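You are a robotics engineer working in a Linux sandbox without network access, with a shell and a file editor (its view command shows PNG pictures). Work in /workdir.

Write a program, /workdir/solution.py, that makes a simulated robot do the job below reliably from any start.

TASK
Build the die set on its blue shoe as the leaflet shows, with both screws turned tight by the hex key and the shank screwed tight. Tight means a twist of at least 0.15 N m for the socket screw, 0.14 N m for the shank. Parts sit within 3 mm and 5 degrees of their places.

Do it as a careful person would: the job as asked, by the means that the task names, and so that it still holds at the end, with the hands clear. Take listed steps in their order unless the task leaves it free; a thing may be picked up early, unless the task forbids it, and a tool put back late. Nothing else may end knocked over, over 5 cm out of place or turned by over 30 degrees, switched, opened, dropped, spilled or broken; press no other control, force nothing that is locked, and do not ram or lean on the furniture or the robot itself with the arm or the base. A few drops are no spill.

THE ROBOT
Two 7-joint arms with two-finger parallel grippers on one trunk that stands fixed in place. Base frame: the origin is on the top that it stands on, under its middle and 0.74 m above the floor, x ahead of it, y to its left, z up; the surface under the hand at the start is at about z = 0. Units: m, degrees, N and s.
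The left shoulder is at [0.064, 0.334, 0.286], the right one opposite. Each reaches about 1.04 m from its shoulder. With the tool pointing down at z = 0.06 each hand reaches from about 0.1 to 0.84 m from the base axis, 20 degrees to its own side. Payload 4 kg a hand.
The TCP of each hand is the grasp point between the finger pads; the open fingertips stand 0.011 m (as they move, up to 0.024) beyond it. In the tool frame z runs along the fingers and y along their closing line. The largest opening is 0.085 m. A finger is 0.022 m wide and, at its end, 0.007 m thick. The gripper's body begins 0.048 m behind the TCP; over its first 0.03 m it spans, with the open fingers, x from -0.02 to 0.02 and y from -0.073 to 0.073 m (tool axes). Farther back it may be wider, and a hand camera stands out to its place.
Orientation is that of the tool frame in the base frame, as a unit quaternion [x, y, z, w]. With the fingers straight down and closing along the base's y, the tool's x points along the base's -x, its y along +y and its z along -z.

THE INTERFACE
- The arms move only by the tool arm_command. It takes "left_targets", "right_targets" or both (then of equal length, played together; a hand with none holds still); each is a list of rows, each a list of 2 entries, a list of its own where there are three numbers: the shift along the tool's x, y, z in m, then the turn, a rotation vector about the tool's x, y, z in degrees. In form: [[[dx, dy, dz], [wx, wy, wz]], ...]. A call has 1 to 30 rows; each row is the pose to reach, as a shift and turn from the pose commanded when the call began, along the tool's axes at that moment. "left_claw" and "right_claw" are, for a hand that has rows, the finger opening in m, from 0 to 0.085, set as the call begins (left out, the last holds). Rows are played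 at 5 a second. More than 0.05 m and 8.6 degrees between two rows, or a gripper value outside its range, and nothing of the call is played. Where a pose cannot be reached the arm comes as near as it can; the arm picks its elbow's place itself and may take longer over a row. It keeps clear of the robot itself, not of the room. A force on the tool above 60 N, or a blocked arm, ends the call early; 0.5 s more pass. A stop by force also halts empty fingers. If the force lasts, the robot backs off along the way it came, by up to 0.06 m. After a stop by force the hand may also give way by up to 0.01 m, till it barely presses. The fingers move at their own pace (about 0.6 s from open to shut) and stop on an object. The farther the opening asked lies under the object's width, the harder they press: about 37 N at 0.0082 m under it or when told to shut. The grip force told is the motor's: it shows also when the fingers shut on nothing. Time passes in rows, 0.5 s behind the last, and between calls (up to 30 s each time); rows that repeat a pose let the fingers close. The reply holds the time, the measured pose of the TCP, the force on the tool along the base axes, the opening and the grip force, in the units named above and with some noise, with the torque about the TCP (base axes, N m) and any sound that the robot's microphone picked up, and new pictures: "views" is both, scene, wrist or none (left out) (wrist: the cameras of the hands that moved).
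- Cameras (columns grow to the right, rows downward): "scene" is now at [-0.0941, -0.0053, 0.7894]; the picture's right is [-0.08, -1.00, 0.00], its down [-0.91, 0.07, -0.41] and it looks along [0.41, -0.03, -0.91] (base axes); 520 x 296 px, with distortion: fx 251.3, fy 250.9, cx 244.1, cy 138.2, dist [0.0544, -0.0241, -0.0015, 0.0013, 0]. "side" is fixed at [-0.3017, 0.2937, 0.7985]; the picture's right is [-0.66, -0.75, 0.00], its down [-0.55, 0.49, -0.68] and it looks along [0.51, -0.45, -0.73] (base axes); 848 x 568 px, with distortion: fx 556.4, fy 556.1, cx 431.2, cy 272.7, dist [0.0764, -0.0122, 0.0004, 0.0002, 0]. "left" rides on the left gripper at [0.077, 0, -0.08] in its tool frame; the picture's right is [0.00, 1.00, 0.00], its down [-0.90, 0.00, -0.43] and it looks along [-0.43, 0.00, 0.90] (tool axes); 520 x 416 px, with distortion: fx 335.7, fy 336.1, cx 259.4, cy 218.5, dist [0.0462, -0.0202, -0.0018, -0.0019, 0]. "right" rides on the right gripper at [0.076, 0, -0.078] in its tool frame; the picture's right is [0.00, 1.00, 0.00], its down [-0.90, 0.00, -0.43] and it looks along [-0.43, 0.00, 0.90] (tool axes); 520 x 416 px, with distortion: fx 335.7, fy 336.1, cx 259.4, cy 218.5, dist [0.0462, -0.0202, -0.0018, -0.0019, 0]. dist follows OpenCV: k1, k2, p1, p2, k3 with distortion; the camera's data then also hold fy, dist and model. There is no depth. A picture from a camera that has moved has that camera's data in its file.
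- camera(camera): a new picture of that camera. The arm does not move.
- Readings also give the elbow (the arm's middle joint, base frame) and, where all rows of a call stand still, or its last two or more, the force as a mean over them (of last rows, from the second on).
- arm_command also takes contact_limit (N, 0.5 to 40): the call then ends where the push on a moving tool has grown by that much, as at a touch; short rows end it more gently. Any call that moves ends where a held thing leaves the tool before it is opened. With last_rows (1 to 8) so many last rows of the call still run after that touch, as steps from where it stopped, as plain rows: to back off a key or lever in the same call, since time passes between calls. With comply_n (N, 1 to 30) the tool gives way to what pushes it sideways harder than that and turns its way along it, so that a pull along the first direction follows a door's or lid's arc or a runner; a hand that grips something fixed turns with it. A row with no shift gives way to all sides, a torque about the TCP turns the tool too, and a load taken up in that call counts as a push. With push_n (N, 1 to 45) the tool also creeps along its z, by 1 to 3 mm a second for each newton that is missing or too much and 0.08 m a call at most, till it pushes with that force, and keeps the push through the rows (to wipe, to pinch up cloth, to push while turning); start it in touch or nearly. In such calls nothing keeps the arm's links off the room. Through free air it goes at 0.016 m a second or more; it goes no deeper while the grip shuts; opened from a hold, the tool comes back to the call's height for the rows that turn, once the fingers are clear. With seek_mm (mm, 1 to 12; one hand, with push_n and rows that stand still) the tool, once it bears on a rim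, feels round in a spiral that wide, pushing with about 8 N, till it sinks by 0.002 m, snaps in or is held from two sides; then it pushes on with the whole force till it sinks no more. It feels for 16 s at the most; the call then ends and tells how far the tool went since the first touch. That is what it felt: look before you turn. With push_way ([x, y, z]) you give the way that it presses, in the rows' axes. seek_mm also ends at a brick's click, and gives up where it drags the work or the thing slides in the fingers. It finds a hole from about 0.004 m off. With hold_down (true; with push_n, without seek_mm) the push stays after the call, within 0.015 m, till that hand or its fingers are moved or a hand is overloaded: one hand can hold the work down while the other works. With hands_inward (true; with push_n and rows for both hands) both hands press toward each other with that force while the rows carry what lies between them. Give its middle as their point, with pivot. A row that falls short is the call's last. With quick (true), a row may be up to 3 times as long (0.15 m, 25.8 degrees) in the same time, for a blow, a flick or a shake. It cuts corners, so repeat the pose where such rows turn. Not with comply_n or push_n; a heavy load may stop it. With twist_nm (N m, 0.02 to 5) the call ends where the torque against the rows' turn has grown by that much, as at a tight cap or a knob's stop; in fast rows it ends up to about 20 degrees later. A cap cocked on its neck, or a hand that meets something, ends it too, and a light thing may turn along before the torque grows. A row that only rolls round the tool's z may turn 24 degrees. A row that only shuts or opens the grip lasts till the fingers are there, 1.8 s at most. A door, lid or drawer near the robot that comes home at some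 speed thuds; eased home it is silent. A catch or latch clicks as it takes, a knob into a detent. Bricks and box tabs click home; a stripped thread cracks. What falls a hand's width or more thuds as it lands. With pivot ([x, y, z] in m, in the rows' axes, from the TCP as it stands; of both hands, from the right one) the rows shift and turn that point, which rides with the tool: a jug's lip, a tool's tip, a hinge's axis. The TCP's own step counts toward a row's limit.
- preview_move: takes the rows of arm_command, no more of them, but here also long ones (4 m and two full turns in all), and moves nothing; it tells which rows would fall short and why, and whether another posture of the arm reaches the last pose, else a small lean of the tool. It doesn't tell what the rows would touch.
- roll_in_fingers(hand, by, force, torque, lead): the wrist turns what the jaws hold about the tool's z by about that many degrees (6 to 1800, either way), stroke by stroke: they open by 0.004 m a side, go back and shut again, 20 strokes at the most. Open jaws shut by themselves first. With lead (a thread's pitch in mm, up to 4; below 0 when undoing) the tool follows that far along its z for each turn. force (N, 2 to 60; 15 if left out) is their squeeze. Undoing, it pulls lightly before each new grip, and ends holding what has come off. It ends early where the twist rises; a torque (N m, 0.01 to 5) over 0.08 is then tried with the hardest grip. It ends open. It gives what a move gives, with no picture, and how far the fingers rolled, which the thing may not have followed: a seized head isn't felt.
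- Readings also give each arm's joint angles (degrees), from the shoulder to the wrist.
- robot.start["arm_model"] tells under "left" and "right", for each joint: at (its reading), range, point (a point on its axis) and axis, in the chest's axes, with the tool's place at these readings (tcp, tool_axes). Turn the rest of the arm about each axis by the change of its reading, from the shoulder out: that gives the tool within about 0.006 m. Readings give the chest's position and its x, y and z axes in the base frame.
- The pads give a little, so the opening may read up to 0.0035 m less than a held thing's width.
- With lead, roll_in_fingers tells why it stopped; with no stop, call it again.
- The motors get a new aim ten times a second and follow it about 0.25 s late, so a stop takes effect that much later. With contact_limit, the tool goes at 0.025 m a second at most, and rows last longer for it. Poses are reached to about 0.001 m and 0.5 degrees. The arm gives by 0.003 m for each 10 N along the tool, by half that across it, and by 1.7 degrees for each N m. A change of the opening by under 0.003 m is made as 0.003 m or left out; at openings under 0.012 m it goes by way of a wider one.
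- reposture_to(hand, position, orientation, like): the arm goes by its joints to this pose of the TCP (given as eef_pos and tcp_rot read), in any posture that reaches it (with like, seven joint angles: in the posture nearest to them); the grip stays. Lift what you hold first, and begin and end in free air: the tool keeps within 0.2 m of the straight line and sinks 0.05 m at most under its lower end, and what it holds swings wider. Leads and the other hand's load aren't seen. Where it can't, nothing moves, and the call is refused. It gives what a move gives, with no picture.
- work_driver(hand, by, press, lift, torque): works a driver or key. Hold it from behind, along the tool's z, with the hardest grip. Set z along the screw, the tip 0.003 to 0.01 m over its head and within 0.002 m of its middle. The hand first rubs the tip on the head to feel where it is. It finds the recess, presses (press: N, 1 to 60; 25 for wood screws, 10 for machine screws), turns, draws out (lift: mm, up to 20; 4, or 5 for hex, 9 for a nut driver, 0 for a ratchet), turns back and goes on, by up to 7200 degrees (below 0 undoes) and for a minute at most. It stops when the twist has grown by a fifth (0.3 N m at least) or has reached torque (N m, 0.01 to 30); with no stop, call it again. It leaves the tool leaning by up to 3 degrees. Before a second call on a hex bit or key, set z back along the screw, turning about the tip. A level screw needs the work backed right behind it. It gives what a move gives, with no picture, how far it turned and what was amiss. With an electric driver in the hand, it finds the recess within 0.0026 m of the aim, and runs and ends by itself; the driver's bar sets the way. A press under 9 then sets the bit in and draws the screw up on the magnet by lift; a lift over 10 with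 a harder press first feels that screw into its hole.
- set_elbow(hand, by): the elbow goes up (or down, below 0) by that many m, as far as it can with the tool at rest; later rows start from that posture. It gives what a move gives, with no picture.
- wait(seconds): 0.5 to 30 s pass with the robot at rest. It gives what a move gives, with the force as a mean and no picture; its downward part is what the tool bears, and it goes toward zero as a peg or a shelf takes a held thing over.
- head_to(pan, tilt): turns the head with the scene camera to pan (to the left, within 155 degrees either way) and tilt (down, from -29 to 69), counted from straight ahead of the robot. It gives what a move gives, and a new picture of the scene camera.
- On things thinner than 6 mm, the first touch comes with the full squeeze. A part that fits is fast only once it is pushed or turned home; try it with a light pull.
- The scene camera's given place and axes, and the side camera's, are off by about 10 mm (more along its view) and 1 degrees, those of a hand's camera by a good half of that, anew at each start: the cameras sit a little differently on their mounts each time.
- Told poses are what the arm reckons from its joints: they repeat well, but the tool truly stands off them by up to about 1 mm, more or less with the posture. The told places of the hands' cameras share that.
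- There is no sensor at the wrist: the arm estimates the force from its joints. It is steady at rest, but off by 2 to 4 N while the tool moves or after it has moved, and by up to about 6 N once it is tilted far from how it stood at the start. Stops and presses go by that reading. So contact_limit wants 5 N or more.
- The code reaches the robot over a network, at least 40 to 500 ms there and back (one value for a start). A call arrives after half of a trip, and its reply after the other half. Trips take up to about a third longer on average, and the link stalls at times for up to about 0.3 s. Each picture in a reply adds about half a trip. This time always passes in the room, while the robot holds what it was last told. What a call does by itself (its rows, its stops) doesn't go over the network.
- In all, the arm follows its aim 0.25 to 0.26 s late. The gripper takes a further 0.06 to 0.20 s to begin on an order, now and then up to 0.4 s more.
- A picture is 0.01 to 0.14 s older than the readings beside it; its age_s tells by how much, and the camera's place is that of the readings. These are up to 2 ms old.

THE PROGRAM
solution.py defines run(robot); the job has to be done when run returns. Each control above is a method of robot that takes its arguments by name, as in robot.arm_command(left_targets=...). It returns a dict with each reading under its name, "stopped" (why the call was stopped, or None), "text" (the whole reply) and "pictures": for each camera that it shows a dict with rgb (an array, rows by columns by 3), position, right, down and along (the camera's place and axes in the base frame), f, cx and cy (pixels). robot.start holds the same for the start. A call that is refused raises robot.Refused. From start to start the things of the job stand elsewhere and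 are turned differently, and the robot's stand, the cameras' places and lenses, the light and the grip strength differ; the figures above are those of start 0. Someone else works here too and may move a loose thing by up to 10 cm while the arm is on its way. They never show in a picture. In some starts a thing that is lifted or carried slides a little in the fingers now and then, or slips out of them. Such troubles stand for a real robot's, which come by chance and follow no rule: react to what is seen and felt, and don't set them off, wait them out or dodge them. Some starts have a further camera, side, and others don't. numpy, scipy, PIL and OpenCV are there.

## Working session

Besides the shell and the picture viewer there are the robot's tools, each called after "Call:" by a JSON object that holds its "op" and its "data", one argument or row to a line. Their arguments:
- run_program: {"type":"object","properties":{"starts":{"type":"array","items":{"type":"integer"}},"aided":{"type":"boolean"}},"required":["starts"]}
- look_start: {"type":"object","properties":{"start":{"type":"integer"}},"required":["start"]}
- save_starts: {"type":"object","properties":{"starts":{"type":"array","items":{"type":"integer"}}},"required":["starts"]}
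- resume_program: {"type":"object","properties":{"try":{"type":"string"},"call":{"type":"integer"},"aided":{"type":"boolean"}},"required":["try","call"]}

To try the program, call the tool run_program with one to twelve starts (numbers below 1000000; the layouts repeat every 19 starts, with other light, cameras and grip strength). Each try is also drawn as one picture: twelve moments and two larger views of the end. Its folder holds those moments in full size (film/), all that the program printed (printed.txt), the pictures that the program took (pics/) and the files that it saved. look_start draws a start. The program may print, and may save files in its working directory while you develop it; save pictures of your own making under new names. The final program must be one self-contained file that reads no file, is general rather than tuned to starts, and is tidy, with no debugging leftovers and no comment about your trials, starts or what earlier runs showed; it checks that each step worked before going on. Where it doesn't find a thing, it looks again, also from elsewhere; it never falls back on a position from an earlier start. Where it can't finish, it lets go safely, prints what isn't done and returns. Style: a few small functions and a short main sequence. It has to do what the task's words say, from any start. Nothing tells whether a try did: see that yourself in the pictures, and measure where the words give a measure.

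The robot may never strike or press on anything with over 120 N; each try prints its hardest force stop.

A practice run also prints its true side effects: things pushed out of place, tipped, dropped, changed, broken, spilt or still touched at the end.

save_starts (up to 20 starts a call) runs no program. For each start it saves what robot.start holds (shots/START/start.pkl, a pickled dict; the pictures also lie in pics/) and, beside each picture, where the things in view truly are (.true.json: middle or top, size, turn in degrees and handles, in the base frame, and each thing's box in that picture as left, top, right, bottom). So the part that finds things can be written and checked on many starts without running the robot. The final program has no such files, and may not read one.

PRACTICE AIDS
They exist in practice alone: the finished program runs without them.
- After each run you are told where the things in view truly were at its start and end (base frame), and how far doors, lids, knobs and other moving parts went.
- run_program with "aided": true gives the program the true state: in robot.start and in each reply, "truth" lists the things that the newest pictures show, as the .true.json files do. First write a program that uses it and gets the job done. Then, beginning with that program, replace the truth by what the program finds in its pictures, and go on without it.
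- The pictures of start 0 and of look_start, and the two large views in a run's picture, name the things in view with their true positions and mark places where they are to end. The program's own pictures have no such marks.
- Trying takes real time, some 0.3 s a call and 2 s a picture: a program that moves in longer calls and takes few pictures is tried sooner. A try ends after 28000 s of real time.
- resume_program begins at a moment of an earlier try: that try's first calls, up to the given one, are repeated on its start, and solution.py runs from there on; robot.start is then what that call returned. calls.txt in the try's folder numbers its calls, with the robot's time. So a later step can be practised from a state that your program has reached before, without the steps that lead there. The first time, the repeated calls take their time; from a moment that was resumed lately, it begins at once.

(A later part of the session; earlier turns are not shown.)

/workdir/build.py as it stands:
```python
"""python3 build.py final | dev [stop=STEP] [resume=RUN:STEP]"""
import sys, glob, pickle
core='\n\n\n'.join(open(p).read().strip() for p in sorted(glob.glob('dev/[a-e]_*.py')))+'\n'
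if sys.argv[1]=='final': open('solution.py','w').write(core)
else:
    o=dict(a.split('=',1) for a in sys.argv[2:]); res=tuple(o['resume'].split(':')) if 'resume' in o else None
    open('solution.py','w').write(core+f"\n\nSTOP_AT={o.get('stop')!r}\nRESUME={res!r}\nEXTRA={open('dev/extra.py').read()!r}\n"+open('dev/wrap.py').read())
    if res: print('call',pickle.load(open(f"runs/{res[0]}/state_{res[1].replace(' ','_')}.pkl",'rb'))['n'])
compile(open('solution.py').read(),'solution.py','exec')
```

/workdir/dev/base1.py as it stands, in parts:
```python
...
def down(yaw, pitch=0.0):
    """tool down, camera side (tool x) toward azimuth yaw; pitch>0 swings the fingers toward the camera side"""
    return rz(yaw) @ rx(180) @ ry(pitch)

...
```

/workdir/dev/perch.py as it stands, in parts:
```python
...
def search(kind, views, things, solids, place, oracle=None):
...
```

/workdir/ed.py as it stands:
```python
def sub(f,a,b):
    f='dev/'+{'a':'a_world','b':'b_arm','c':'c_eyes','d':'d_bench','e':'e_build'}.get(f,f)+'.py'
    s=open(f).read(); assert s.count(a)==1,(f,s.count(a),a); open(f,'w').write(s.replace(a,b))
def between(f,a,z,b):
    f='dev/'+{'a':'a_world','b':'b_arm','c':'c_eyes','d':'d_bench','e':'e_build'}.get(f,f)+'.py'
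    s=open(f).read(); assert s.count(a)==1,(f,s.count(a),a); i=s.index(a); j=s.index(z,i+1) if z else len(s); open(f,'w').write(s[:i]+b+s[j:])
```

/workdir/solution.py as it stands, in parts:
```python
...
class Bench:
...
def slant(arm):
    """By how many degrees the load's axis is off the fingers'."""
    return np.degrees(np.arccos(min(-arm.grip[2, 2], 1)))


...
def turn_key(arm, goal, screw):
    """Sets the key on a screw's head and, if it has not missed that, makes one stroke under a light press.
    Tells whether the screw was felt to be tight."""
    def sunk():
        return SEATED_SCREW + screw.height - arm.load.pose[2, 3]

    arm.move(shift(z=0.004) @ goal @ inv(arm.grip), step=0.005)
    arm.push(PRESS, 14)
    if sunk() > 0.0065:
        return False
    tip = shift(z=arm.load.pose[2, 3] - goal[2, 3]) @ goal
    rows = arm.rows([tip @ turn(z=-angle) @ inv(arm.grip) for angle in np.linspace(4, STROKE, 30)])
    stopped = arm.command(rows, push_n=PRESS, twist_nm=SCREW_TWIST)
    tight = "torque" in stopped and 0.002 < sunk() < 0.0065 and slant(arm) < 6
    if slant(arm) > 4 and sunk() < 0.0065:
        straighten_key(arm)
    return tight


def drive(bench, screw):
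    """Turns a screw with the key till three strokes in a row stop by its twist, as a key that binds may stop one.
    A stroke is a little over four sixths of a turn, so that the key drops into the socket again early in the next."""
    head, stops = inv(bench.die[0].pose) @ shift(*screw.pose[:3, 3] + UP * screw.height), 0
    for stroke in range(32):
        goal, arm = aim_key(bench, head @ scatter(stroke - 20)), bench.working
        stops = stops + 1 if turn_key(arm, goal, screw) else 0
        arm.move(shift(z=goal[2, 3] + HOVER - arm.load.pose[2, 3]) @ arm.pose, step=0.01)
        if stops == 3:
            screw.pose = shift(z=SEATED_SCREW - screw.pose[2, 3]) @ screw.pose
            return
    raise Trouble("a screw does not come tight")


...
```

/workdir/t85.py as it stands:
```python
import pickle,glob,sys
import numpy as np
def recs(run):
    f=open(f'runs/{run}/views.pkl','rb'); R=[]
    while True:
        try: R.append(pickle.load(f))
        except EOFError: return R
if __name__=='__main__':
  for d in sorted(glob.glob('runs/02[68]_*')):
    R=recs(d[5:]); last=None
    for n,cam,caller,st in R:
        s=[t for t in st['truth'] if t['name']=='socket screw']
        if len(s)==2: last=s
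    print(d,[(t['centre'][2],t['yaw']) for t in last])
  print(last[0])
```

```bash
cd /workdir; cat > t92.py <<'EOF'
from t85 import recs
import glob, numpy as np, sys, re, os
# strokes of each screw: slant before the stroke, key height after, stop row, screw turn after
for d in sorted(sum((glob.glob(a) for a in sys.argv[1:]),[])):
    if not os.path.exists(d+'/views.pkl'): continue
    R=recs(d[5:]); seq={}; sl=[]
    for n,cam,caller,st in R:
        a=st['arms'][st['working']]
        if a['load'] and a['load'][0]=='hex key': sl.append((n,np.degrees(np.arccos(min(-a['grip'][2,2],1)))))
        if caller not in ('line_up_key','hover','take','sits'): continue
        sh=[t for t in st['truth'] if t['name']=='die shoe']
        if not sh: continue
        sh=sh[0]; a=np.radians(sh['yaw'])
        for t in st['truth']:
            if t['name']=='socket screw' and t['tilt']<3 and 0.03<t['centre'][2]<0.042:
                k=int(np.dot(np.array(t['centre'][:2])-sh['centre'][:2],[np.cos(a),np.sin(a)])>0); y=t['yaw']-sh['yaw']
                v=seq.setdefault(k,[(n,y,0)]); b=v[-1]; v.append((n,y,b[2]+(b[1]-y+60)%360-60))
    out=[]
    for l in open(d+'/log.txt'):
        if 'twist_n' in l:
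            n=int(l[1:].split()[0]); row=re.search(r'row (\d+)',l); row=row.group(1) if row else '-'
            at=lambda v,after: ([x for x in v if x[0]>n][:1] if after else [x for x in v if x[0]<=n][-1:])
            xy=re.search(r'load \[ *(\S+) +(\S+) +([\d.]+)',l)
            if not xy: continue
            k=int(float(xy.group(1))>0)
            ks=[k for k in seq if at(seq[k],0) and at(seq[k],1)]
            if not ks: continue
            k=max(ks,key=lambda k:(abs(at(seq[k],1)[0][2]-at(seq[k],0)[0][2]),(float(xy.group(1))>0)==k))
            th=at(seq[k],1)[0][2]
            if row!='-' and th<2160: out.append(f"{'ab'[k]}r{row}:{th-2160:.0f} z{xy.group(3)} s{at(sl,0)[0][1]:.0f}{'' if 'torque' in l else ' notq'};")
    if out: print(d[5:],' '.join(out))
EOF
python3 t92.py 'runs/02[0-9]_*' 'runs/037_*'
```

```text
021_start47 ar23:-1801 z57.8 s1;
021_start59 br20:-897 z54. s1;
022_start46 br10:-1856 z57.7 s0; ar17:-598 z53.9 s1;
028_start134 ar7:-436 z52.8 s2;
028_start75 ar23:-1458 z43.9 s3;
028_start78 ar21:-577 z53.3 s3; ar8:-331 z52.8 s1;
029_start78 ar29:-1810 z51.7 s1; ar8:-1802 z51.7 s1; ar9:-1801 z52.1 s1;
037_start84 br18:-1323 z60.1 s0;
037_start88 br8:-1099 z55.7 s12; ar24:-55 z51.6 s1;
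037_start91 ar3:-2160 z51.4 s2;
```

```bash
cd /workdir; mkdir -p old37; cp dev/*.py old37/; python3 - <<'EOF'
from ed import *
sub('e','''    Tells whether the screw was felt to be tight."""''','''    Tells whether the twist stopped the stroke, or None if the key was not in the socket of a screw that is well down."""''')
sub('e','''    if sunk() > 0.0065:
        return False
''','''    if sunk() > 0.0065:
        return None
''')
sub('e','''    tight = "torque" in stopped and 0.002 < sunk() < 0.0065 and slant(arm) < 6
''','''    tight = "torque" in stopped if 0.002 < sunk() < 0.0065 else None
''')
sub('e','''        stops = stops + 1 if turn_key(arm, goal, screw) else 0
''','''        tight = turn_key(arm, goal, screw)
        if tight is not None:
            stops = stops + 1 if tight else 0
''')
EOF
python3 build.py final; python3 unused.py; awk 'length>120' solution.py; wc solution.py
```

```text
unused run
150 [(26, 'plans'), (25, 'find_fallen'), (23, 'take_stock'), (23, 'fit'), (23, 'calibrate'), (20, 'candidates'), (18, 'take_for'), (18, 'take'), (18, 'sink'), (18, 'grasps'), (18, 'fit_part'), (17, 'turn_key')]
    Tells whether the twist stopped the stroke, or None if the key was not in the socket of a screw that is well down."""
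 1602 10212 80829 solution.py
```

```bash
cd /workdir; cat dev/a_world.py dev/b_arm.py
```

```text
"""Builds the die set on its shoe in the leaflet's order; STEPS and run() at the end give the sequence.

The hands' cameras find the parts by fitting models of their shapes to the pictures. Each part is brought over its
place, lined up by a last look, lowered by feel and then seen to sit. After a mishap the bench is looked over again.
"""
from collections import Counter, namedtuple
from contextlib import suppress
from functools import cache
from itertools import combinations, islice, product

import cv2
import numpy as np
from scipy.ndimage import maximum_filter, maximum_filter1d, uniform_filter1d
from scipy.optimize import least_squares
from scipy.spatial.transform import Rotation

MM = 0.001
UP = np.array([0.0, 0.0, 1.0])
inv, norm = np.linalg.inv, np.linalg.norm


class Trouble(Exception):
    """A step did not go as it should."""


class Slip(Trouble):
    """What the hand held has left the fingers."""


# ---------------------------------------------------------------- poses (4 x 4 matrices; m and degrees)

def shift(x=0.0, y=0.0, z=0.0):
    pose = np.eye(4)
    pose[:3, 3] = x, y, z
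    return pose


def turn(x=0.0, y=0.0, z=0.0):
    pose = np.eye(4)
    pose[:3, :3] = cv2.Rodrigues(np.radians([x, y, z]))[0]
    return pose


def apply(pose, points):
    return np.asarray(points) @ pose[:3, :3].T + pose[:3, 3]


def rotvec(pose):
    return Rotation.from_matrix(pose[:3, :3]).as_rotvec(degrees=True)


def heading(way):
    return np.degrees(np.arctan2(way[1], way[0]))


def swing(start, end):
    """The shortest turn that takes one direction into another."""
    axis = np.cross(start, end)
    if norm(axis) < 1e-9:
        return turn(x=0 if np.dot(start, end) > 0 else 180)
    return turn(*axis / norm(axis) * np.degrees(np.arctan2(norm(axis), np.dot(start, end))))


def downward(place, yaw, pitch=0.0):
    """A tool pose with the fingers down and the camera toward yaw."""
    return shift(*place) @ turn(z=yaw) @ turn(x=180) @ turn(y=pitch)


def camera_pose(picture):
    pose = shift(*picture["position"])
    pose[:3, :3] = Rotation.from_matrix(np.c_[picture["right"], picture["down"], picture["along"]]).as_matrix()
    return pose


def line(start, goal, step=0.04):
    """Poses along the straight line to the goal."""
    way, angle = goal[:3, 3] - start[:3, 3], rotvec(inv(start) @ goal)
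    count = min(int(max(norm(way) / step, norm(angle) / 8)) + 1, 30)
    return [shift(*way * k / count) @ start @ turn(*angle * k / count) for k in range(1, count + 1)]


# ---------------------------------------------------------------- the shapes of things (given in mm)

Solid = namedtuple("Solid", "frame half corner")


def slab(length, width, foot, top, corner=0.0, at=(0, 0), lean=np.eye(4)):
    """A prism with rounded corners."""
    frame = shift(at[0] * MM, at[1] * MM, (foot + top) / 2 * MM) @ lean
    return Solid(frame, np.array([length, width, top - foot]) / 2 * MM, corner * MM)


def rod(diameter, foot, top, **where):
    return slab(diameter, diameter, foot, top, diameter / 2, **where)


def link(start, end, radius):
    """A rod between two points (m)."""
    frame = shift(*(start + end) / 2) @ swing(UP, end - start)
    return Solid(frame, np.array([radius, radius, norm(end - start) / 2]), radius)


def placed(pose, solids):
    return [solid._replace(frame=pose @ solid.frame) for solid in solids]


def distance(points, solids):
    """From each point to the nearest solid; below zero inside."""
    nearest = np.full(points.shape[:-1], 1.0)
    for frame, half, corner in solids:
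        q = np.abs((points - frame[:3, 3]) @ frame[:3, :3]) - half + [corner, corner, 0]
        side = np.hypot(*np.moveaxis(np.maximum(q[..., :2], 0), -1, 0)) + np.minimum(q[..., :2].max(-1), 0) - corner
        gap = np.hypot(np.maximum(side, 0), np.maximum(q[..., 2], 0)) + np.minimum(np.maximum(side, q[..., 2]), 0)
        nearest = np.minimum(nearest, gap)
    return nearest


def skin(solid, spacing):
    """Points that cover a solid's surface."""
    axes = [np.linspace(-h, h, 2 * int(np.ceil(h / spacing)) + 1) for h in solid.half]
    points = np.stack(np.meshgrid(*axes), -1).reshape(-1, 3)
    points = points[(np.abs(points) > solid.half - 1e-9).any(1)]
    core = np.clip(points[:, :2], solid.corner - solid.half[:2], solid.half[:2] - solid.corner)
    out = points[:, :2] - core
    points[:, :2] = core + out * np.minimum(1, solid.corner / np.maximum(norm(out, axis=1, keepdims=True), 1e-9))
    return apply(solid.frame, points)


Kind = namedtuple("Kind", "solids bevel rings colour rests symmetry", defaults=((0, 90), 0))
DOWELS, TAPPED = [(-21, 14), (21, -14)], [(21, 14), (-21, -14)]
CORNER_HOLES = DOWELS + TAPPED
IN_RACK = {"thin pillar": 0.006, "thick pillar": 0.006, "hex key": 0.005}

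# solids: the most striking one first; rings: x, y, z and diameter of the rims of holes; rests: the tilts in which
# the thing can lie; symmetry: the turn about its axis that leaves it alike (0 for round things)
KINDS = {
    "shoe": Kind([slab(156, 84, 0, 20, 8)] + [rod(7, 20, 42, at=at) for at in DOWELS], 0.2,
                 [(-56, 0, 20, 19), (56, 0, 20, 23), (0, 0, 19, 12)] + [(*at, 19, 8.5) for at in TAPPED],
                 "blue", (0,), 360),
    "hex key": Kind([rod(16, 70, 146, lean=turn(y=90)), rod(8, 66, 150, lean=turn(y=90)), rod(6.7, 0, 100)], 0, [],
                    "red", (0, 87), 180),
    "spring": Kind([rod(30.4, 0, 50)], 0, [(0, 0, 50, 21)], "red"),
    "stripper plate": Kind([slab(60, 48, 0, 12, 4)], 0.2, [(0, 0, 11, 11.5)] + [(*at, 11, 8.5) for at in CORNER_HOLES],
                           "brass", (0,), 180),
    "top plate": Kind([slab(146, 40, 0, 12, 10), rod(25, 12, 19, at=(-56, 0)), rod(29, 12, 19, at=(56, 0)),
                       rod(26.5, 12, 20.5)], 0.2, [(-56, 0, 19, 16.5), (56, 0, 19, 20.5), (0, 0, 19.5, 10.5)],
                      "blue", (0,), 360),
    "die block": Kind([slab(60, 48, 0, 16, 4)], 0.2, [(0, 0, 15, 20.5)] + [(*at, 15, 8.3) for at in CORNER_HOLES],
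                      "grey", (0,), 180),
    "thick pillar": Kind([rod(20, 0, 100)], 1.5, [], "grey"),
    "thin pillar": Kind([rod(16, 0, 100)], 1.6, [], "grey"),
    "shank": Kind([rod(35, 0, 24), rod(20, 24, 52)], 1.2, [], "grey", (0, 106, 91, 180)),
    "screw": Kind([rod(13, 38, 46), rod(8, 0, 38)], 0.5, [], "dark", (86, 180)),
    "punch": Kind([rod(16, 46, 56), rod(10, 0, 46)], 0.3, [], "grey", (0, 86, 180)),
    "bush": Kind([rod(20, 0, 16)], 0.8, [(0, 0, 16, 10.5)], "grey"),
    "leaflet": Kind([slab(420, 2, -16, 281, lean=turn(x=-26.8))], 0, [], "grey", (0,), 360),
}


class Thing:
    def __init__(self, kind, pose):
        self.kind, self.pose, self.shape = kind, pose, KINDS[kind]
        self.height = max(solid.frame[2, 3] + np.abs(solid.frame[2, :3]) @ solid.half for solid in self.shape.solids)

    @property
    def solids(self):
        return placed(self.pose, self.shape.solids)

    @property
    def middle(self):
        return apply(self.pose, UP * self.height / 2)

    @property
    def rest(self):
        """Of the tilts in which it can lie on the bench, the nearest to its own."""
        return min(self.shape.rests, key=lambda tilt: abs(np.cos(np.radians(tilt)) - self.pose[2, 2]))

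    @property
    def upright(self):
        return self.pose[2, 2] > 0.9 or self.shape.rests == (0,)

    @property
    def lying(self):
        return self.pose[2, 2] > -0.9 and not self.upright

    @property
    def perched(self):
        """Whether it bears on other things."""
        level = 0 if self.lying else IN_RACK.get(self.kind, 0)
        return self.middle[2] > resting(self.kind, (0, 0), 0, self.rest, level).middle[2] + 0.003


def resting(kind, place, yaw, tilt=0.0, level=0.0):
    """A thing with its middle over place, tilted from upright about its x axis and bearing on the given level."""
    thing = Thing(kind, turn(z=yaw) @ turn(x=tilt))
    lowest = min(skin(solid, 0.01)[:, 2].min() for solid in thing.solids)
    thing.pose = shift(*(np.asarray(place[:2]) - thing.middle[:2]), level - lowest) @ thing.pose
    return thing


# ---------------------------------------------------------------- the arms

OPEN = 0.085
STILL = [[0, 0, 0], [0, 0, 0]]
CHANCE = np.random.default_rng(0)
HAND_BODY = [slab(38, 86, -100, -66, 8), slab(36, 56, -66, -48), slab(20, 36, -120, -82, at=(-43, 0)),
             slab(26, 28, -111, -85, at=(79, 0), lean=turn(y=-25)), slab(36, 14, -122, -102, at=(52, 0)),
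             rod(78, -160, -99), slab(50, 92, -172, -133, 8, at=(58, 0)), rod(86, -310, -160)]
BODY_POINTS = np.concatenate([skin(solid, max(0.015, min(solid.half) * 0.75)) for solid in HAND_BODY])


def fingertip(opening):
    """How far the fingertips stand beyond the TCP."""
    return np.interp(opening, [0, 0.016, 0.035, 0.048, 0.06, 0.07, OPEN],
                     [0.024, 0.0244, 0.0232, 0.0214, 0.019, 0.0164, 0.011])


def bar(start, end, width):
    """A link of a finger between two pivots (their y and z in the tool's frame)."""
    frame = shift(0, *(start + end) / 2 * MM) @ turn(x=heading(end - start)) @ turn(y=90)
    return Solid(frame, np.array([7, norm(end - start) / 2 + 7, width / 2]) * MM, 7 * MM)


def finger_solids(opening):
    tip, gap = fingertip(opening) / MM, opening / 2 / MM
    root, joint, heel, knuckle, drive = np.array([(13, -77), (gap + 7.5, tip - 44.5), (gap + 25.5, tip - 51),
                                                  (min(56 + gap / 3, 62), -63.5 - 0.56 * gap), (36, -83)])
    finger = [slab(22, 7.5, tip - 38, tip, at=(0, gap + 3.75)), slab(15, 7, tip - 38, tip - 6, at=(0, gap + 10)),
              bar(root, joint, 38), bar(joint, heel, 27), bar(heel, knuckle, 27), bar(knuckle, drive, 14)]
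    return finger + placed(turn(z=180), finger)


@cache
def finger_points(millimetres):
    return np.concatenate([skin(solid, 0.012) for solid in finger_solids(millimetres * MM)])


def outline(opening, load=()):
    """Points on the fingers and on what they carry, in the tool's frame."""
    return np.concatenate([finger_points(round(opening / MM))] + [skin(solid, 0.011) for solid in load])


class Arm:
    def __init__(self, robot, name):
        self.robot, self.name = robot, name
        self.side = 1 if name == "left" else -1
        model = robot.start["arm_model"][name]
        points = np.array(model["point"]) + robot.start["chest position"]
        self.shoulder = np.array([*points[0, :2], points[1, 2]])
        self.upper, self.fore = norm(points[3] - points[1]), norm(points[5] - points[3])
        self.hand = norm(np.array(model["tcp"]) - model["point"][5])
        self.base = link(self.shoulder * [1, 1, 0], self.shoulder + UP * 0.06, 0.058)
        self.wound = model["at"][6] * model["axis"][6][2]
        self.mount = self.load = self.grip = self.hold = None
        self.winding, self.retries = 168, 0
        self.read(robot.start)
        self.home, self.camera = self.pose, inv(self.pose) @ camera_pose(robot.start["pictures"][name])

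    def read(self, reply):
        self.pose = shift(*reply[f"{self.name}_eef_pos"])
        self.pose[:3, :3] = Rotation.from_quat(reply[f"{self.name}_tcp_rot"]).as_matrix()
        self.opening = reply[f"{self.name}_grip_width"]
        self.joints = reply[f"{self.name}_joint angles"]
        self.elbow = np.array(reply[f"{self.name}_elbow"])
        if self.load:
            self.load.pose = self.pose @ self.grip
        return reply

    def is_at(self, pose, within):
        miss = inv(self.pose) @ pose
        return max(norm(miss[:3, 3]), 0.1 * norm(np.radians(rotvec(miss)))) < within

    def wrist(self, pose):
        return pose[:3, 3] - self.hand * pose[:3, 2]

    def posture(self, pose):
        """The lean, bend, roll, nod and spin of the joints for a tool pose with the elbow up, and the elbow's place."""
        way = self.wrist(pose) - self.shoulder
        bend = np.arccos(np.clip((way @ way - self.upper ** 2 - self.fore ** 2) / (2 * self.upper * self.fore), -1, 1))
        lean = np.arctan2(norm(way[:2]), way[2])
        lean -= np.arctan2(self.fore * np.sin(bend), self.upper + self.fore * np.cos(bend))
        upper_arm = turn(z=heading(way)) @ turn(y=np.degrees(lean))
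        rest = (upper_arm @ turn(y=np.degrees(bend)))[:3, :3].T @ pose[:3, :3]
        angles = (np.degrees(lean), np.degrees(bend), heading(rest[:, 2]),
                  np.degrees(np.arccos(np.clip(rest[2, 2], -1, 1))), heading([rest[2, 0], -rest[2, 1]]))
        return angles, self.shoulder + upper_arm[:3, 2] * self.upper

    def slack(self, pose):
        """How many degrees the posture for a pose keeps from the nearest limit or stretched joint."""
        lean, bend, roll, nod, spin = self.posture(pose)[0]
        return min(lean + 2, bend - 15, 143 - bend, 120 - abs(roll), nod - 10, 113 - nod, self.winding - abs(spin))

    def solids(self, pose, elbow):
        return ([self.base, link(self.shoulder, elbow, 0.046), link(elbow, self.wrist(pose), 0.055)]
                + placed(pose, HAND_BODY + finger_solids(self.opening)))

    def clearance(self, poses, points, solids):
        """The least room between the solids and this arm at any of the poses; points are those of outline()."""
        poses = np.array(poses)
        places, axes = poses[:, None, :3, 3], poses[:, :3, :3].transpose(0, 2, 1)
        spine = places + np.outer([0.04, -0.04, -0.12, -0.2, -0.28], UP) @ axes
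        joints = np.array([[self.wrist(pose), self.posture(pose)[1], self.shoulder] for pose in poses])
        limbs = np.linspace(joints[:, :2], joints[:, 1:], 8)
        tips, body = places + points @ axes, places + BODY_POINTS @ axes
        room = min(body[..., 2].min() - 0.004, distance(limbs, solids).min() - 0.06)
        for solid in solids + [self.base]:
            near = distance(spine, [solid]).min(1) < 0.15
            if near.any():
                room = min(room, distance(tips[near], [solid]).min(), distance(body[near], [solid]).min() - 0.002)
        return room

    def polar(self, pose):
        """A tool pose as the wrist's bearing and reach from the shoulder, the height, the tilt and the spin."""
        way = self.wrist(pose) - self.shoulder
        own = turn(z=-heading(way)) @ pose
        tilt = swing(-UP, own[:3, 2])
        return np.array([heading(way), norm(way[:2]), pose[2, 3], *rotvec(tilt)[:2], heading((tilt.T @ own)[:, 0])])

    def unpolar(self, bearing, reach, height, tilt_x=0.0, tilt_y=0.0, spin=0.0):
        pose = turn(z=bearing) @ turn(tilt_x, tilt_y) @ downward((0, 0, 0), spin)
        place = self.shoulder + apply(turn(z=bearing), [reach, 0, 0]) + self.hand * pose[:3, 2]
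        return shift(place[0], place[1], height) @ pose

    def arc(self, start, end):
        """Poses that lead round the shoulder from one pose to another, a row apart."""
        first, last = self.polar(start), self.polar(end)
        probe = [self.unpolar(*state) for state in np.linspace(first, last, 7)]
        steps = [inv(a) @ b for a, b in zip(probe, probe[1:])]
        pace = 0.028 if self.load else 0.046
        count = int(6 * max(max(norm(step[:3, 3]) / pace, norm(rotvec(step)) / 8) for step in steps)) + 1
        return [self.unpolar(*state) for state in np.linspace(first, last, count + 1)[1:]]

    def courses(self, start, goal, points, roundabout):
        """The poses at which a way may bend: straight over the start, maybe one with the arm drawn in, and
        straight over the goal. Roundabout ones are picked by chance."""
        for drawn_in, floor in product((False, True), (0.07, 0.1, 0.135, 0.17, 0.22, 0.29, 0.04)):
            floors = CHANCE.uniform(0.02, 0.25, 2) if roundabout else (floor, floor)
            stops = [shift(z=max(low - apply(pose, points)[:, 2].min(), 0)) @ pose
                     for pose, low in zip((start, goal), floors)]
            near, far = sorted(map(self.polar, stops), key=lambda state: state[1])
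            middle = near + (far - near) * (CHANCE.random(6) if roundabout else 0.7)
            if roundabout:
                middle[1:3] = CHANCE.uniform((0.3, 0.12), (0.55, 0.42))
                middle[3:] *= CHANCE.random(3) < 0.7
            else:
                middle[1] = 0.38
            yield [stops[0], self.unpolar(*middle), stops[1]] if drawn_in or roundabout else stops

    def route(self, start, goal, points, solids, roundabout=False):
        """A roomy way up from the start, across and down to the goal; None if there is none."""
        best, most, tightest = None, 0.003, min(self.clearance([start], points, solids) - 0.001, 0.001)
        for stops in self.courses(start, goal, points, roundabout):
            across = [pose for a, b in zip(stops, stops[1:]) for pose in self.arc(a, b)]
            if min(map(self.slack, across)) < min(self.slack(start), 0):
                continue
            halves = [line(a, b, 0.03)[0] for a, b in zip(stops[:1] + across, across)]
            free = self.clearance(across + halves, points, solids)
            if (free > most and self.clearance(line(start, stops[0], 0.015), points, solids) > tightest
                    and self.clearance(line(stops[-1], goal, 0.015), points, solids) > 0.001):
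                best, most = line(start, stops[0]) + across + line(stops[-1], goal), free + 0.002
            if most > 0.017:
                break
        return best

    def rows(self, poses):
        rows, last = [], np.zeros(3)
        for pose in poses:
            step = inv(self.pose) @ pose
            angle = rotvec(step)
            last = min(angle, angle * (1 - 360 / max(norm(angle), 1e-9)), key=lambda a: norm(a - last))
            rows.append([step[:3, 3].tolist(), last.tolist()])
        return rows

    def can_follow(self, *legs):
        rows = self.rows([pose for leg in legs for pose in leg[::-int(np.ceil(len(leg) / (30 // len(legs))))][::-1]])
        return "fall short" not in self.robot.preview_move(**{f"{self.name}_targets": rows})["text"]

    def command(self, rows, opening=None, **options):
        """Plays the rows; tells why they were stopped, if they were."""
        if opening is not None:
            options[f"{self.name}_claw"] = float(np.clip(opening, 0, OPEN))
        stopped = self.read(self.robot.arm_command(**{f"{self.name}_targets": rows}, **options))["stopped"] or ""
        if self.load and ("left the tool" in stopped or self.opening < 0.003):
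            raise Slip(f"the {self.load.kind} slipped out of the fingers")
        return stopped

    def follow(self, poses, opening=None):
        """Goes through the poses in free air; tells whether the arm could reach the last."""
        for first in range(0, len(poses), 29):
            chunk = poses[first:first + 29]
            stopped = self.command(self.rows(chunk + chunk[-1:]), opening)
            if not stopped and not self.is_at(chunk[-1], 0.0015):
                stopped = self.command(self.rows(line(self.pose, chunk[-1], 0.01)))
            if stopped:
                raise Trouble(f"the {self.name} arm was {stopped}")
            if not self.is_at(chunk[-1], 0.004):
                return False
        return True

    def move(self, goal, opening=None, step=0.04):
        if not self.follow(line(self.pose, goal, step), opening):
            raise Trouble(f"the {self.name} arm did not get there")

    def travel(self, goal, solids):
        """Goes to the goal round the solids, if there is a way; tells whether it got there."""
        points = outline(self.opening, placed(self.grip, self.load.shape.solids) if self.load else [])
        if self.slack(goal) > 0 and self.clearance([goal], points, solids) > 0.001:
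            for attempt in range(10):
                way = self.route(self.pose, goal, points, solids, roundabout=attempt > 0)
                if way and self.can_follow(way) and self.follow(way):
                    self.raise_elbow()
                    return True
        return False

    def feel(self, goal, force, step=0.005):
        """Goes straight to the goal, or till it meets that force; tells whether it did."""
        return bool(self.command(self.rows(line(self.pose, goal, step)), contact_limit=force))

    def fingers(self, opening):
        self.command([STILL], opening)

    def push(self, force, rows=10, **options):
        """Presses straight down with that force."""
        self.command([STILL] * rows, push_n=force, push_way=(-self.pose[2, :3]).tolist(), **options)

    def raise_elbow(self):
        """Brings the elbow back up to where the plans expect it."""
        if self.posture(self.pose)[1][2] > self.elbow[2] + 0.012:
            self.read(self.robot.set_elbow(hand=self.name, by=0.2))

    def face_front(self):
        """Turns the shoulder round if it reaches out backward, where it would soon come to the end of its range."""
        if abs(self.joints[2]) > 90:
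            lean, bend, _, nod, _ = self.posture(self.pose)[0]
            self.read(self.robot.reposture_to(
                hand=self.name, position=self.pose[:3, 3].tolist(),
                orientation=Rotation.from_matrix(self.pose[:3, :3]).as_quat().tolist(),
                like=[-self.side * self.polar(self.pose)[0], lean, 0, bend, 0, nod, self.joints[6]]))
```

```bash
cd /workdir; python3 - <<'EOF'
from ed import *
sub('e','''    Tells whether the twist stopped the stroke, or None if the key was not in the socket of a screw that is well down."""''','''    Tells whether the twist stopped it; None if the key was not in the socket of a screw that is well down."""''')
EOF
cat dev/c_eyes.py
```

```text
# ---------------------------------------------------------------- pictures

def colour_maps(rgb):
    """How much each pixel is of each colour (0 to 1), judged against the wood of the bench."""
    r, g, b = cv2.split(np.log(cv2.GaussianBlur(np.float32(rgb), (0, 0), 0.7) + 12))
    tones = np.dstack([r - g, b - g, (r + g + b) / 3])
    wood = tones[(abs(tones[..., 0] - 0.22) < 0.17) & (abs(tones[..., 1] + 0.35) < 0.25) & (tones[..., 2] > 4.3)]
    wood = np.median(np.float32([*wood[::23], (0.17, -0.29, 4.9)]), axis=0)
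    richness = np.clip((wood[0] - wood[1]) / 0.47, 0.6, 1.1)
    warm, cool, light = cv2.split((tones - wood) / np.float32([richness, richness, 1]))
    red = np.clip((warm + 0.5 * cool - 0.09) / 0.1, 0, 1)
    blue = np.clip((-warm - 0.22) / 0.1, 0, 1)
    dark = np.clip((-light - 0.8) / 0.6, 0, 1) * np.clip((cool + 0.12) / 0.12, 0, 1) * (1 - red)
    steel = np.clip((0.5 * cool - 0.8 * warm - 0.15 * np.clip(light, -0.25, 0.3) - 0.1) / 0.07, 0, 1)
    grey = np.maximum(steel * (1 - red), dark)
    glare = np.clip((light - 0.3) / 0.1, 0, 1) * (1 - red)
    brass = np.maximum(np.clip((-warm - np.maximum(0.53 * cool, 0.3 * cool) - 0.035) / 0.04, 0, 1), glare) * (1 - blue)
    return {"grey": grey, "dark": dark, "blue": (blue + grey) / 2, "red": red, "brass": brass}


class View:
    """A picture freed of its distortion, the place of its camera, and the solids that stood in the way."""

    def __init__(self, picture, blockers, told, mount=None):
        fx, fy = picture["f"], picture.get("fy", picture["f"])
        self.lens = np.array([[fx, 0, picture["cx"]], [0, fy, picture["cy"]], [0, 0, 1]])
        self.size, self.blockers = picture["rgb"].shape[1::-1], blockers
        distortion = np.array(picture.get("dist", np.zeros(5)), float)
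        maps = cv2.initUndistortRectifyMap(self.lens, distortion, None, self.lens, self.size, cv2.CV_32FC1)
        self.rgb = cv2.remap(picture["rgb"], *maps, cv2.INTER_CUBIC, borderMode=cv2.BORDER_REPLICATE)
        self.frame = cv2.remap(np.ones(self.rgb.shape[:2], np.float32), *maps, cv2.INTER_NEAREST)
        self.colours, self.told = colour_maps(self.rgb), told
        self.correct(np.zeros(6) if mount is None else mount)

    def correct(self, mount):
        self.pose = self.told @ shift(*mount[:3]) @ turn(*mount[3:])
        self.place, self.projection = self.pose[:3, 3], self.lens @ inv(self.pose)[:3]

    def carry(self, motion):
        """Moves the camera, and with it what stood in its way."""
        self.told, self.blockers = motion @ self.pose, placed(motion, self.blockers)
        self.correct(np.zeros(6))

    def pixels(self, points):
        own = apply(self.projection, points)
        return own[..., :2] / np.maximum(own[..., 2:], 0.01)

    def ground(self, pixels):
        ways = np.c_[pixels, np.ones(len(pixels))] @ (self.pose[:3, :3] @ inv(self.lens)).T
        return self.place - ways * self.place[2] / np.minimum(ways[:, 2:], -0.05)

    def in_the_way(self, solids):
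        """The solids and the robot, less what carries the camera."""
        return [solid for solid in solids + self.blockers if distance(self.place, [solid]) > 0.022]

    def sees(self, points, solids):
        """Which of the points are in the picture and hidden by none of the solids."""
        sight, size = np.linspace(points.mean(0), self.place, 30), np.ptp(points, axis=0).max()
        solids = [solid for solid in self.in_the_way(solids) if distance(sight, [solid]).min() < size + 0.02]
        length = norm(sight[-1] - sight[0])
        steps = np.geomspace(0.0025, length - 0.03, 36)
        probes = points[:, None] + (self.place - points[:, None]) * steps[:, None] / length
        clear = (distance(probes, solids) > 0.03 * steps - 0.0005).all(1)
        return clear & (sample(self.frame, self.pixels(points)[None])[0] > 0.99)

    def uncovered(self, solids):
        """1 where the picture shows neither the robot nor any of the solids."""
        mask = self.frame.copy()
        for solid in self.in_the_way(solids):
            size = max(solid.half)
            points = skin(solid._replace(half=solid.half + 0.002), size / (2 if size < 0.1 else 12))
            points = points[(points - self.place) @ self.pose[:3, 2] > 0.02]
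            if len(points):
                cv2.fillConvexPoly(mask, cv2.convexHull(np.int32(np.clip(self.pixels(points), -9999, 9999))), 0)
        return mask

    def from_above(self, image, area, level):
        """The image as a map of an area at that level."""
        plane = (shift(z=level) @ area.corner)[:, [0, 1, 3]] * [CELL, CELL, 1]
        return cv2.warpPerspective(image, self.projection @ plane, area.cells,
                                   flags=cv2.INTER_LINEAR | cv2.WARP_INVERSE_MAP)


def sample(image, pixels):
    return cv2.remap(image, np.float32(pixels), None, cv2.INTER_LINEAR)


def calibrate(views):
    """How a hand's camera truly sits on its mount: its views must then agree on the grain of the bench top."""
    sift = cv2.SIFT_create(1500, contrastThreshold=0.008, enable_precise_upscale=True)
    found = [sift.detectAndCompute(cv2.cvtColor(view.rgb, cv2.COLOR_RGB2GRAY), None) for view in views]
    spots = [np.array([spot.pt for spot in keys]) for keys, _ in found]
    pairs = []
    for i, j in combinations(range(len(views)), 2):
        matches = cv2.BFMatcher().knnMatch(found[i][1], found[j][1], k=2)
        one, two = np.reshape([(a.queryIdx, a.trainIdx) for a, b in matches if a.distance < 0.8 * b.distance],
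                              (-1, 2)).astype(int).T
        near = norm(views[i].ground(spots[i][one]) - views[j].ground(spots[j][two]), axis=1) < 0.03
        pairs.append((views[i], spots[i][one[near]], views[j], spots[j][two[near]]))

    def gaps(mount):
        for view in views:
            view.correct(mount)
        return np.concatenate([(a.ground(one) - b.ground(two))[:, :2].ravel() for a, one, b, two in pairs])

    mount = np.zeros(6)
    for scale in (0.004, 0.001, 0.0004):
        mount = least_squares(gaps, mount, loss="cauchy", f_scale=scale, x_scale=[1, 1, 1, 200, 200, 200]).x
    gaps(mount)
    return mount


# ---------------------------------------------------------------- finding things

CELL, SPAN = 0.002, 160
Area = namedtuple("Area", "corner cells")
TONES = np.float32([[1 / 3, 2, 0], [1 / 3, -2, -2], [1 / 3, 0, 2]])


@cache
def rims(kind):
    """Points on a kind's rims, each with a second one a little farther along."""
    shape = KINDS[kind]
    loops = [(frame @ shift(z=end * half[2]), half[:2] - shape.bevel * MM, corner - shape.bevel * MM)
             for frame, half, corner in shape.solids for end in (-1, 1)]
    loops += [(shift(x * MM, y * MM, z * MM), np.full(2, d / 2 * MM), d / 2 * MM) for x, y, z, d in shape.rings]
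    pairs = []
    for frame, half, corner in loops:
        angles = np.radians(np.arange(1, 362, 2))
        ways = np.c_[np.cos(angles), np.sin(angles)]
        loop = np.sign(ways) * (half - corner) + ways * corner
        along = np.r_[0, np.cumsum(norm(np.diff(loop, axis=0), axis=1))]
        stops = np.linspace(0, along[-1], int(np.clip(along[-1] / 0.003, 16, 80)), endpoint=False)[:, None] + [0, 1e-4]
        pairs.append(apply(frame, np.stack([*(np.interp(stops, along, column) for column in loop.T), 0 * stops], -1)))
    return np.concatenate(pairs)


def contours(kind, eyes, rim_stride=1, side_stride=1):
    """For each of the eyes, a kind's rims and the lines along which its sides turn away (all in its own frame)."""
    pairs = [np.tile(rims(kind)[::rim_stride], (len(eyes), 1, 1, 1))]
    for frame, half, corner in KINDS[kind].solids:
        across = np.cross(UP, apply(inv(frame), eyes))[:, None, None]
        across /= np.maximum(norm(across, axis=-1, keepdims=True), 1e-9)
        count = int(np.clip(half[2] / 0.0015, 3, 40))
        stops = np.linspace(-half[2], half[2], count)[1:-1:side_stride, None] + [0, 1e-4]
        pairs += [apply(frame, np.sign(way) * (half - corner) + way * corner + stops[..., None] * UP)
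                  for way in (across, -across)]
    return np.concatenate(pairs, axis=1)


def visible_contours(view, things, solids):
    pairs = np.concatenate([apply(thing.pose, contours(thing.kind, apply(inv(thing.pose), [view.place]))[0])
                            for thing in things])
    return pairs[view.sees(pairs[:, 0], solids + [solid for thing in things for solid in thing.solids])]


def edge_profiles(view, things, solids, motions):
    """How strong an edge the picture shows across each visible contour point, at quarter-pixel steps,
    and by how many such steps each of the motions moves that point."""
    pairs = visible_contours(view, things, solids)
    if not len(pairs):
        return np.zeros((0, 2 * SPAN + 1)), np.zeros((0, len(motions)))
    spots, ahead = view.pixels(pairs[:, 0]), view.pixels(pairs[:, 1])
    normals = (ahead - spots)[:, ::-1] * [1, -1] / norm(ahead - spots, axis=1, keepdims=True)
    across = np.arange(-SPAN - 4, SPAN + 5)[:, None] / 4
    strip = sample(np.float32(view.rgb), spots[:, None] + normals[:, None] * across)
    step = norm((strip[:, 8:] - strip[:, :-8]) @ TONES, axis=-1)
    step /= uniform_filter1d(strip.mean(-1), 49)[:, 4:-4] + 25
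    rates = [((view.pixels(apply(motion, pairs[:, 0])) - spots) * normals).sum(1) * 4 for motion in motions]
    return step / (step + 0.4), np.transpose(rates)


def fit(things, views, solids, frame, freedom, reach, angle):
    """Moves the things together, by up to reach and angle about the frame's free axes, onto the edges in the views.
    Tells how plainly the views show their edges there."""
    limits = np.diag(np.repeat([reach, angle], 3))[np.array(freedom) > 0]
    trials = np.array(list(product(np.linspace(-1, 1, 11), repeat=len(limits))))

    def motion(step):
        return frame @ shift(*step[:3]) @ turn(*step[3:]) @ inv(frame)

    for _ in range(3):
        parts = [edge_profiles(view, things, solids, [motion(limit / 10) for limit in limits]) for view in views]
        strength, rates = (np.concatenate(part) for part in zip(*parts))
        if len(strength) < 12:
            return 0.0
        blurred = maximum_filter1d(strength, 1 + 2 * int(np.abs(rates).sum(1).mean() / 2))
        stops = np.clip(np.rint(10 * trials @ rates.T).astype(int) + SPAN, 0, 2 * SPAN)
        scores = blurred[np.arange(len(strength)), stops].mean(1) - 0.01 * (trials ** 2).sum(1)
        step = motion(trials[scores.argmax()] @ limits)
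        for thing in things:
            thing.pose = step @ thing.pose
        limits = limits / 3.5
    edges = strength[:, SPAN - 2:SPAN + 3].max(1) - np.median(strength[:, SPAN - 40:SPAN + 41], axis=1)
    return edges.sum() / max(len(edges), 22 * len(views))


def template(thing):
    """Weights for a map from above: above zero on the thing, below zero round it."""
    cells = np.arange(-int(0.1 / CELL), int(0.1 / CELL) + 1) * CELL
    grid = np.stack(np.meshgrid(cells, cells, np.linspace(0, thing.middle[2] * 2, 12)), -1)
    gap = distance(grid, thing.solids).min(-1)
    on, round_it = gap < 0.0005, (gap > 0.002) & (gap < 0.008)
    for x, y, _, diameter in thing.shape.rings if thing.upright else ():
        on &= norm(grid[:, :, 0, :2] - [x * MM, y * MM], axis=-1) > diameter / 2 * MM
    rim = int(np.abs(cells)[round_it.any(0) | round_it.any(1)].max() * 1.2 / CELL) + 1
    middle = slice(max(len(cells) // 2 - rim, 0), len(cells) // 2 + rim + 1)
    return np.float32(on / on.sum() - round_it / round_it.sum())[middle, middle]


def candidates(kind, tilt, views, masks, area):
    """The few poses in which the colours of the views speak most for such a thing, with their scores."""
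    level = 0 if tilt else IN_RACK.get(kind, 0)
    model = resting(kind, (0, 0), 0, tilt, level)
    face = model.solids[0]
    height = face.frame[2, 3] + (face.half[2] if face.frame[2, 2] > 0.9 else 0)
    maps = sum(view.from_above(np.dstack([view.colours[model.shape.colour] * mask, mask]), area, height)
               for view, mask in zip(views, masks))
    field, weights = (maps[..., 0] + 0.03) / (maps[..., 1] + 0.1), template(model)
    yaws = np.arange(0, 360 if model.lying else model.shape.symmetry or 1, 10)
    turns = [cv2.getRotationMatrix2D((len(weights) // 2,) * 2, -float(yaw), 1) for yaw in yaws]
    scores = np.array([cv2.filter2D(field, -1, cv2.warpAffine(weights, each, weights.shape)) for each in turns])
    best = scores.max(0)
    peaks = np.argwhere((best == maximum_filter(best, 11)) & (best > 0.25))
    for row, column in sorted(peaks, key=lambda peak: -best[tuple(peak)])[:4]:
        place, there = apply(area.corner, [column * CELL, row * CELL, 0]), scores[:, row, column]
        for step in range(0, len(yaws), 3):
            index = (there.argmax() + step) % len(yaws)
            if step == 18 or there[index] > 0.85 * there.max():
                yield there.max(), resting(kind, place, heading(area.corner[:, 0]) + yaws[index], tilt, level)


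def best_views(thing, views, solids):
    probes = apply(thing.pose, rims(thing.kind)[::5, 0])
    shown = [view.sees(probes, solids).mean() / norm(view.place - thing.middle) ** 2 for view in views]
    return [views[i] for i in np.argsort(shown)[::-1][:4] if shown[i] > 0]


def refine(things, views, solids, reach=0.004, angle=6.0):
    """Fits things that rest on the bench as one to the best few views of them."""
    lead, views = things[0], best_views(things[0], views, solids)
    freedom = 1, 1, 0, 0, 0, bool(lead.shape.symmetry) or lead.lying
    return fit(things, views, solids, shift(*lead.middle), freedom, reach, angle) if views else 0.0


def find(kind, views, solids, area):
    """A thing of that kind in the area, apart from the solids; None if the views show none."""
    masks = [view.uncovered(solids) for view in views]
    guesses = [guess for tilt in KINDS[kind].rests for guess in candidates(kind, tilt, views, masks, area)]
    found, most = None, 0.055
    for score, thing in sorted(guesses, key=lambda guess: -guess[0]):
        if score * 0.45 > most:
            score *= refine([thing], views, solids, 0.004, 12 if thing.lying else 6)
            found, most = (thing, score) if score > most else (found, most)
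    return found


def fit_leaflet(leaflet, views, reach, angle):
    """Moves the leaflet to where the views show white paper just inside its rim, and none just outside."""
    sheet, along, ends = leaflet.shape.solids[0], np.linspace(-1, 1, 15), np.ones(15)
    rim = np.c_[np.r_[along, along, ends, -ends], np.zeros(60), np.r_[ends, -ends, along, along]]
    images = [np.dstack([view.rgb[..., 2], view.uncovered([])]) for view in views]
    for scale in (1, 0.3, 0.1):
        bands = apply(sheet.frame, np.concatenate([rim * (sheet.half + side * scale * reach / 7) for side in (-1, 1)]))
        poses = [leaflet.pose @ shift(x * reach, y * reach) @ turn(z=yaw * angle)
                 for x, y, yaw in product(np.linspace(-scale, scale, 11), repeat=3)]
        points, contrast = np.array([apply(pose, bands) for pose in poses]), 0
        for view, image in zip(views, images):
            inside, outside = np.split(sample(image, view.pixels(points)), 2, axis=1)
            contrast += ((inside - outside)[..., 0] * (inside * outside)[..., 1]).sum(1)
        leaflet.pose = poses[contrast.argmax()]


def tint(things, views, solids):
    """How much the top of the first thing has its colour in the views."""
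    top = skin(things[0].solids[0], 0.004)
    top = top[top[:, 2] > top[:, 2].max() - 0.003]
    solids = solids + [solid for thing in things[1:] for solid in thing.solids]
    tones = [sample(view.colours[things[0].shape.colour], view.pixels(top)[None])[0, view.sees(top, solids)]
             for view in best_views(things[0], views, solids)]
    return np.concatenate(tones + [[0.0]]).mean()


def copies(things):
    return [Thing(thing.kind, thing.pose) for thing in things]


def shows(views, things, solids, least=0.14):
    """Whether the views show the things about where they are thought to be; if so, fits them to the views."""
    near, far = copies(things), copies(things)
    fits = (refine(near, views, solids), near), (refine(far, views, solids, 0.013, 18) - 0.04, far)
    plain, seen = max(fits, key=lambda pair: pair[0])
    if plain < least or plain < 0.2 and tint(seen, views, solids) < 0.3:
        return False
    for thing, better in zip(things, seen):
        thing.pose = better.pose
    return True


# ---------------------------------------------------------------- finding a thing that has fallen on others

# Each round of the search: how far the poses scatter (in pixels), how many are kept, and how many each one breeds.
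ROUNDS = [(4, 600, 20), (3.5, 300, 30), (3, 150, 40), (2, 60, 60), (1.4, 20, 100), (1, 10, 100), (0.7, 1, 1)]
COLOUR_WEIGHT = {"dark": 0.7, "red": 0.5, "brass": 0.5, "grey": 0, "blue": 0}


def strange_edges(view, things, fixed):
    """For each round, how strong an edge the picture shows along each of eight directions, but for known edges."""
    mask, image = view.uncovered(fixed), np.float32(view.rgb)
    for spot in view.pixels(visible_contours(view, things, fixed)[:, 0]):
        cv2.circle(mask, np.int32(np.rint(spot)).tolist(), 3, 0, -1)
    tones = image @ TONES / (cv2.blur(image.mean(-1), (13, 13)) + 25)[..., None]
    right, down = (cv2.Sobel(tones, -1, *order, scale=0.25) for order in ((1, 0), (0, 1)))
    steps = np.dstack([norm(down * np.cos(angle) - right * np.sin(angle), axis=-1)
                       for angle in np.float32(np.arange(8) * np.pi / 8)])
    steps, mask = steps / (steps + 0.4), mask[..., None].repeat(8, -1)
    steps -= 0.5 * np.roll(steps, 4, -1)
    for blur, *_ in ROUNDS:
        total, share = (cv2.GaussianBlur(each, (0, 0), 3 * blur + 3) for each in (steps * mask, mask))
        yield cv2.GaussianBlur((steps - total / (share + 0.01)) * mask, (0, 0), blur)


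def likeness(kind, poses, view, edges, detail):
    """How well a thing in each of the poses matches a view's edges, at about that many points, and its colours."""
    def pixels(points):
        projections = view.projection @ poses
        own = points @ projections[..., :3].transpose(0, 2, 1) + projections[:, None, :, 3]
        return own[..., :2] / np.maximum(own[..., 2:], 0.01)

    shape, stride = KINDS[kind], contours(kind, [UP], 3).shape[1] // detail + 1
    pairs = contours(kind, inv(poses)[:, :3] @ [*view.place, 1], 3 * stride, stride)
    spots, ahead = pixels(pairs[:, :, 0]), pixels(pairs[:, :, 1])
    ways = np.rint(np.arctan2(*(ahead - spots).T[::-1]).T * 8 / np.pi).astype(int) % 8
    within = np.clip(spots, 0, np.array(view.size) - 1)
    columns, rows = np.moveaxis(np.rint(within).astype(int), -1, 0)
    core = np.concatenate([skin(Solid(frame, half * 0.6, corner * 0.6), 0.01) for frame, half, corner in shape.solids])
    colour = sample(view.colours[shape.colour], pixels(core[::len(core) // 20 + 1])).mean(1)
    strength = (edges[rows, columns, ways] * (spots == within).all(-1)).mean(1)
    return strength * (1 - COLOUR_WEIGHT[shape.colour] * (1 - colour))


def tumbled(model, body, solids, place, count):
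    """Chance turns and middles of a thing near a place, each let down till its body touches the solids."""
    tilts, cells = np.array([0, *model.shape.rests]), np.arange(-0.2, 0.2, CELL)
    grid = np.stack(np.meshgrid(cells + place[0], cells + place[1], np.arange(0, 0.13, CELL)), -1)
    heights = np.float32((grid[..., 2] * (distance(grid, solids) < 0.0005)).max(-1))
    odds = 0.3 + np.sin(np.radians(tilts))
    angles = CHANCE.normal(0, (999, 17, 12 * bool(model.shape.symmetry)), (count, 3))
    angles[:, 1] += CHANCE.choice(tilts, count, p=odds / odds.sum())
    turns, offsets = Rotation.from_euler("ZXY", angles, degrees=True), CHANCE.normal(0, 0.055, (count, 2))
    points = body @ turns.as_matrix().transpose(0, 2, 1)
    floors = [sample(heights, part) for part in np.array_split((points[..., :2] + offsets[:, None] + 0.2) / CELL, 20)]
    return turns, np.c_[offsets + place[:2], (np.concatenate(floors) - points[..., 2]).max(1)]


def find_fallen(kind, views, things, fixed, place):
    """A thing of that kind that lies on or leans against what is known near a place; None if the views show none."""
    model = Thing(kind, np.eye(4))
    solids = [solid for solid in fixed + [solid for thing in things for solid in thing.solids]
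              if distance(place * [1, 1, 0], [solid]) < 0.2]
    body = np.concatenate([skin(solid, 0.01) for solid in model.solids]) - model.middle
    turns, middles = tumbled(model, body[::len(body) // 60 + 1], solids, place, 150000)
    for (blur, kept, young), *maps in zip(ROUNDS, *(strange_edges(view, things, fixed) for view in views)):
        poses = np.tile(np.eye(4), (len(middles), 1, 1))
        poses[:, :3, :3], poses[:, :3, 3] = turns.as_matrix(), middles - turns.apply(model.middle)
        scores = np.hstack([[likeness(kind, part, *seen, 50 if blur > 3.5 else 120) for seen in zip(views, maps)]
                            for part in np.array_split(poses, len(poses) // 3000 + 1)])
        scores = 0.7 * scores.mean(0) + 0.3 * scores.min(0)
        parents = np.argsort(-scores)[:kept].repeat(young)
        noise = CHANCE.normal(0, 0.6 * blur * MM, (len(parents), 6))
        noise[::young] = 0
        middles = middles[parents] + noise[:, :3]
        turns = Rotation.from_rotvec(noise[:, 3:] / norm(body, axis=1).max()) * turns[parents]
    thing = Thing(kind, poses[parents[0]])
    if not thing.shape.symmetry:
        tilt = np.degrees(np.arccos(thing.pose[2, 2]))
        thing.pose = (shift(*thing.middle) @ turn(z=heading(thing.pose[:, 2]) + 90) @ turn(x=tilt * (tilt > 4))
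                      @ shift(*-model.middle))
    touches = distance(np.concatenate([skin(solid, 0.003) for solid in thing.solids]), solids).min() < 0.004
    return thing if scores.max() > 0.035 and touches and thing.perched else None
```

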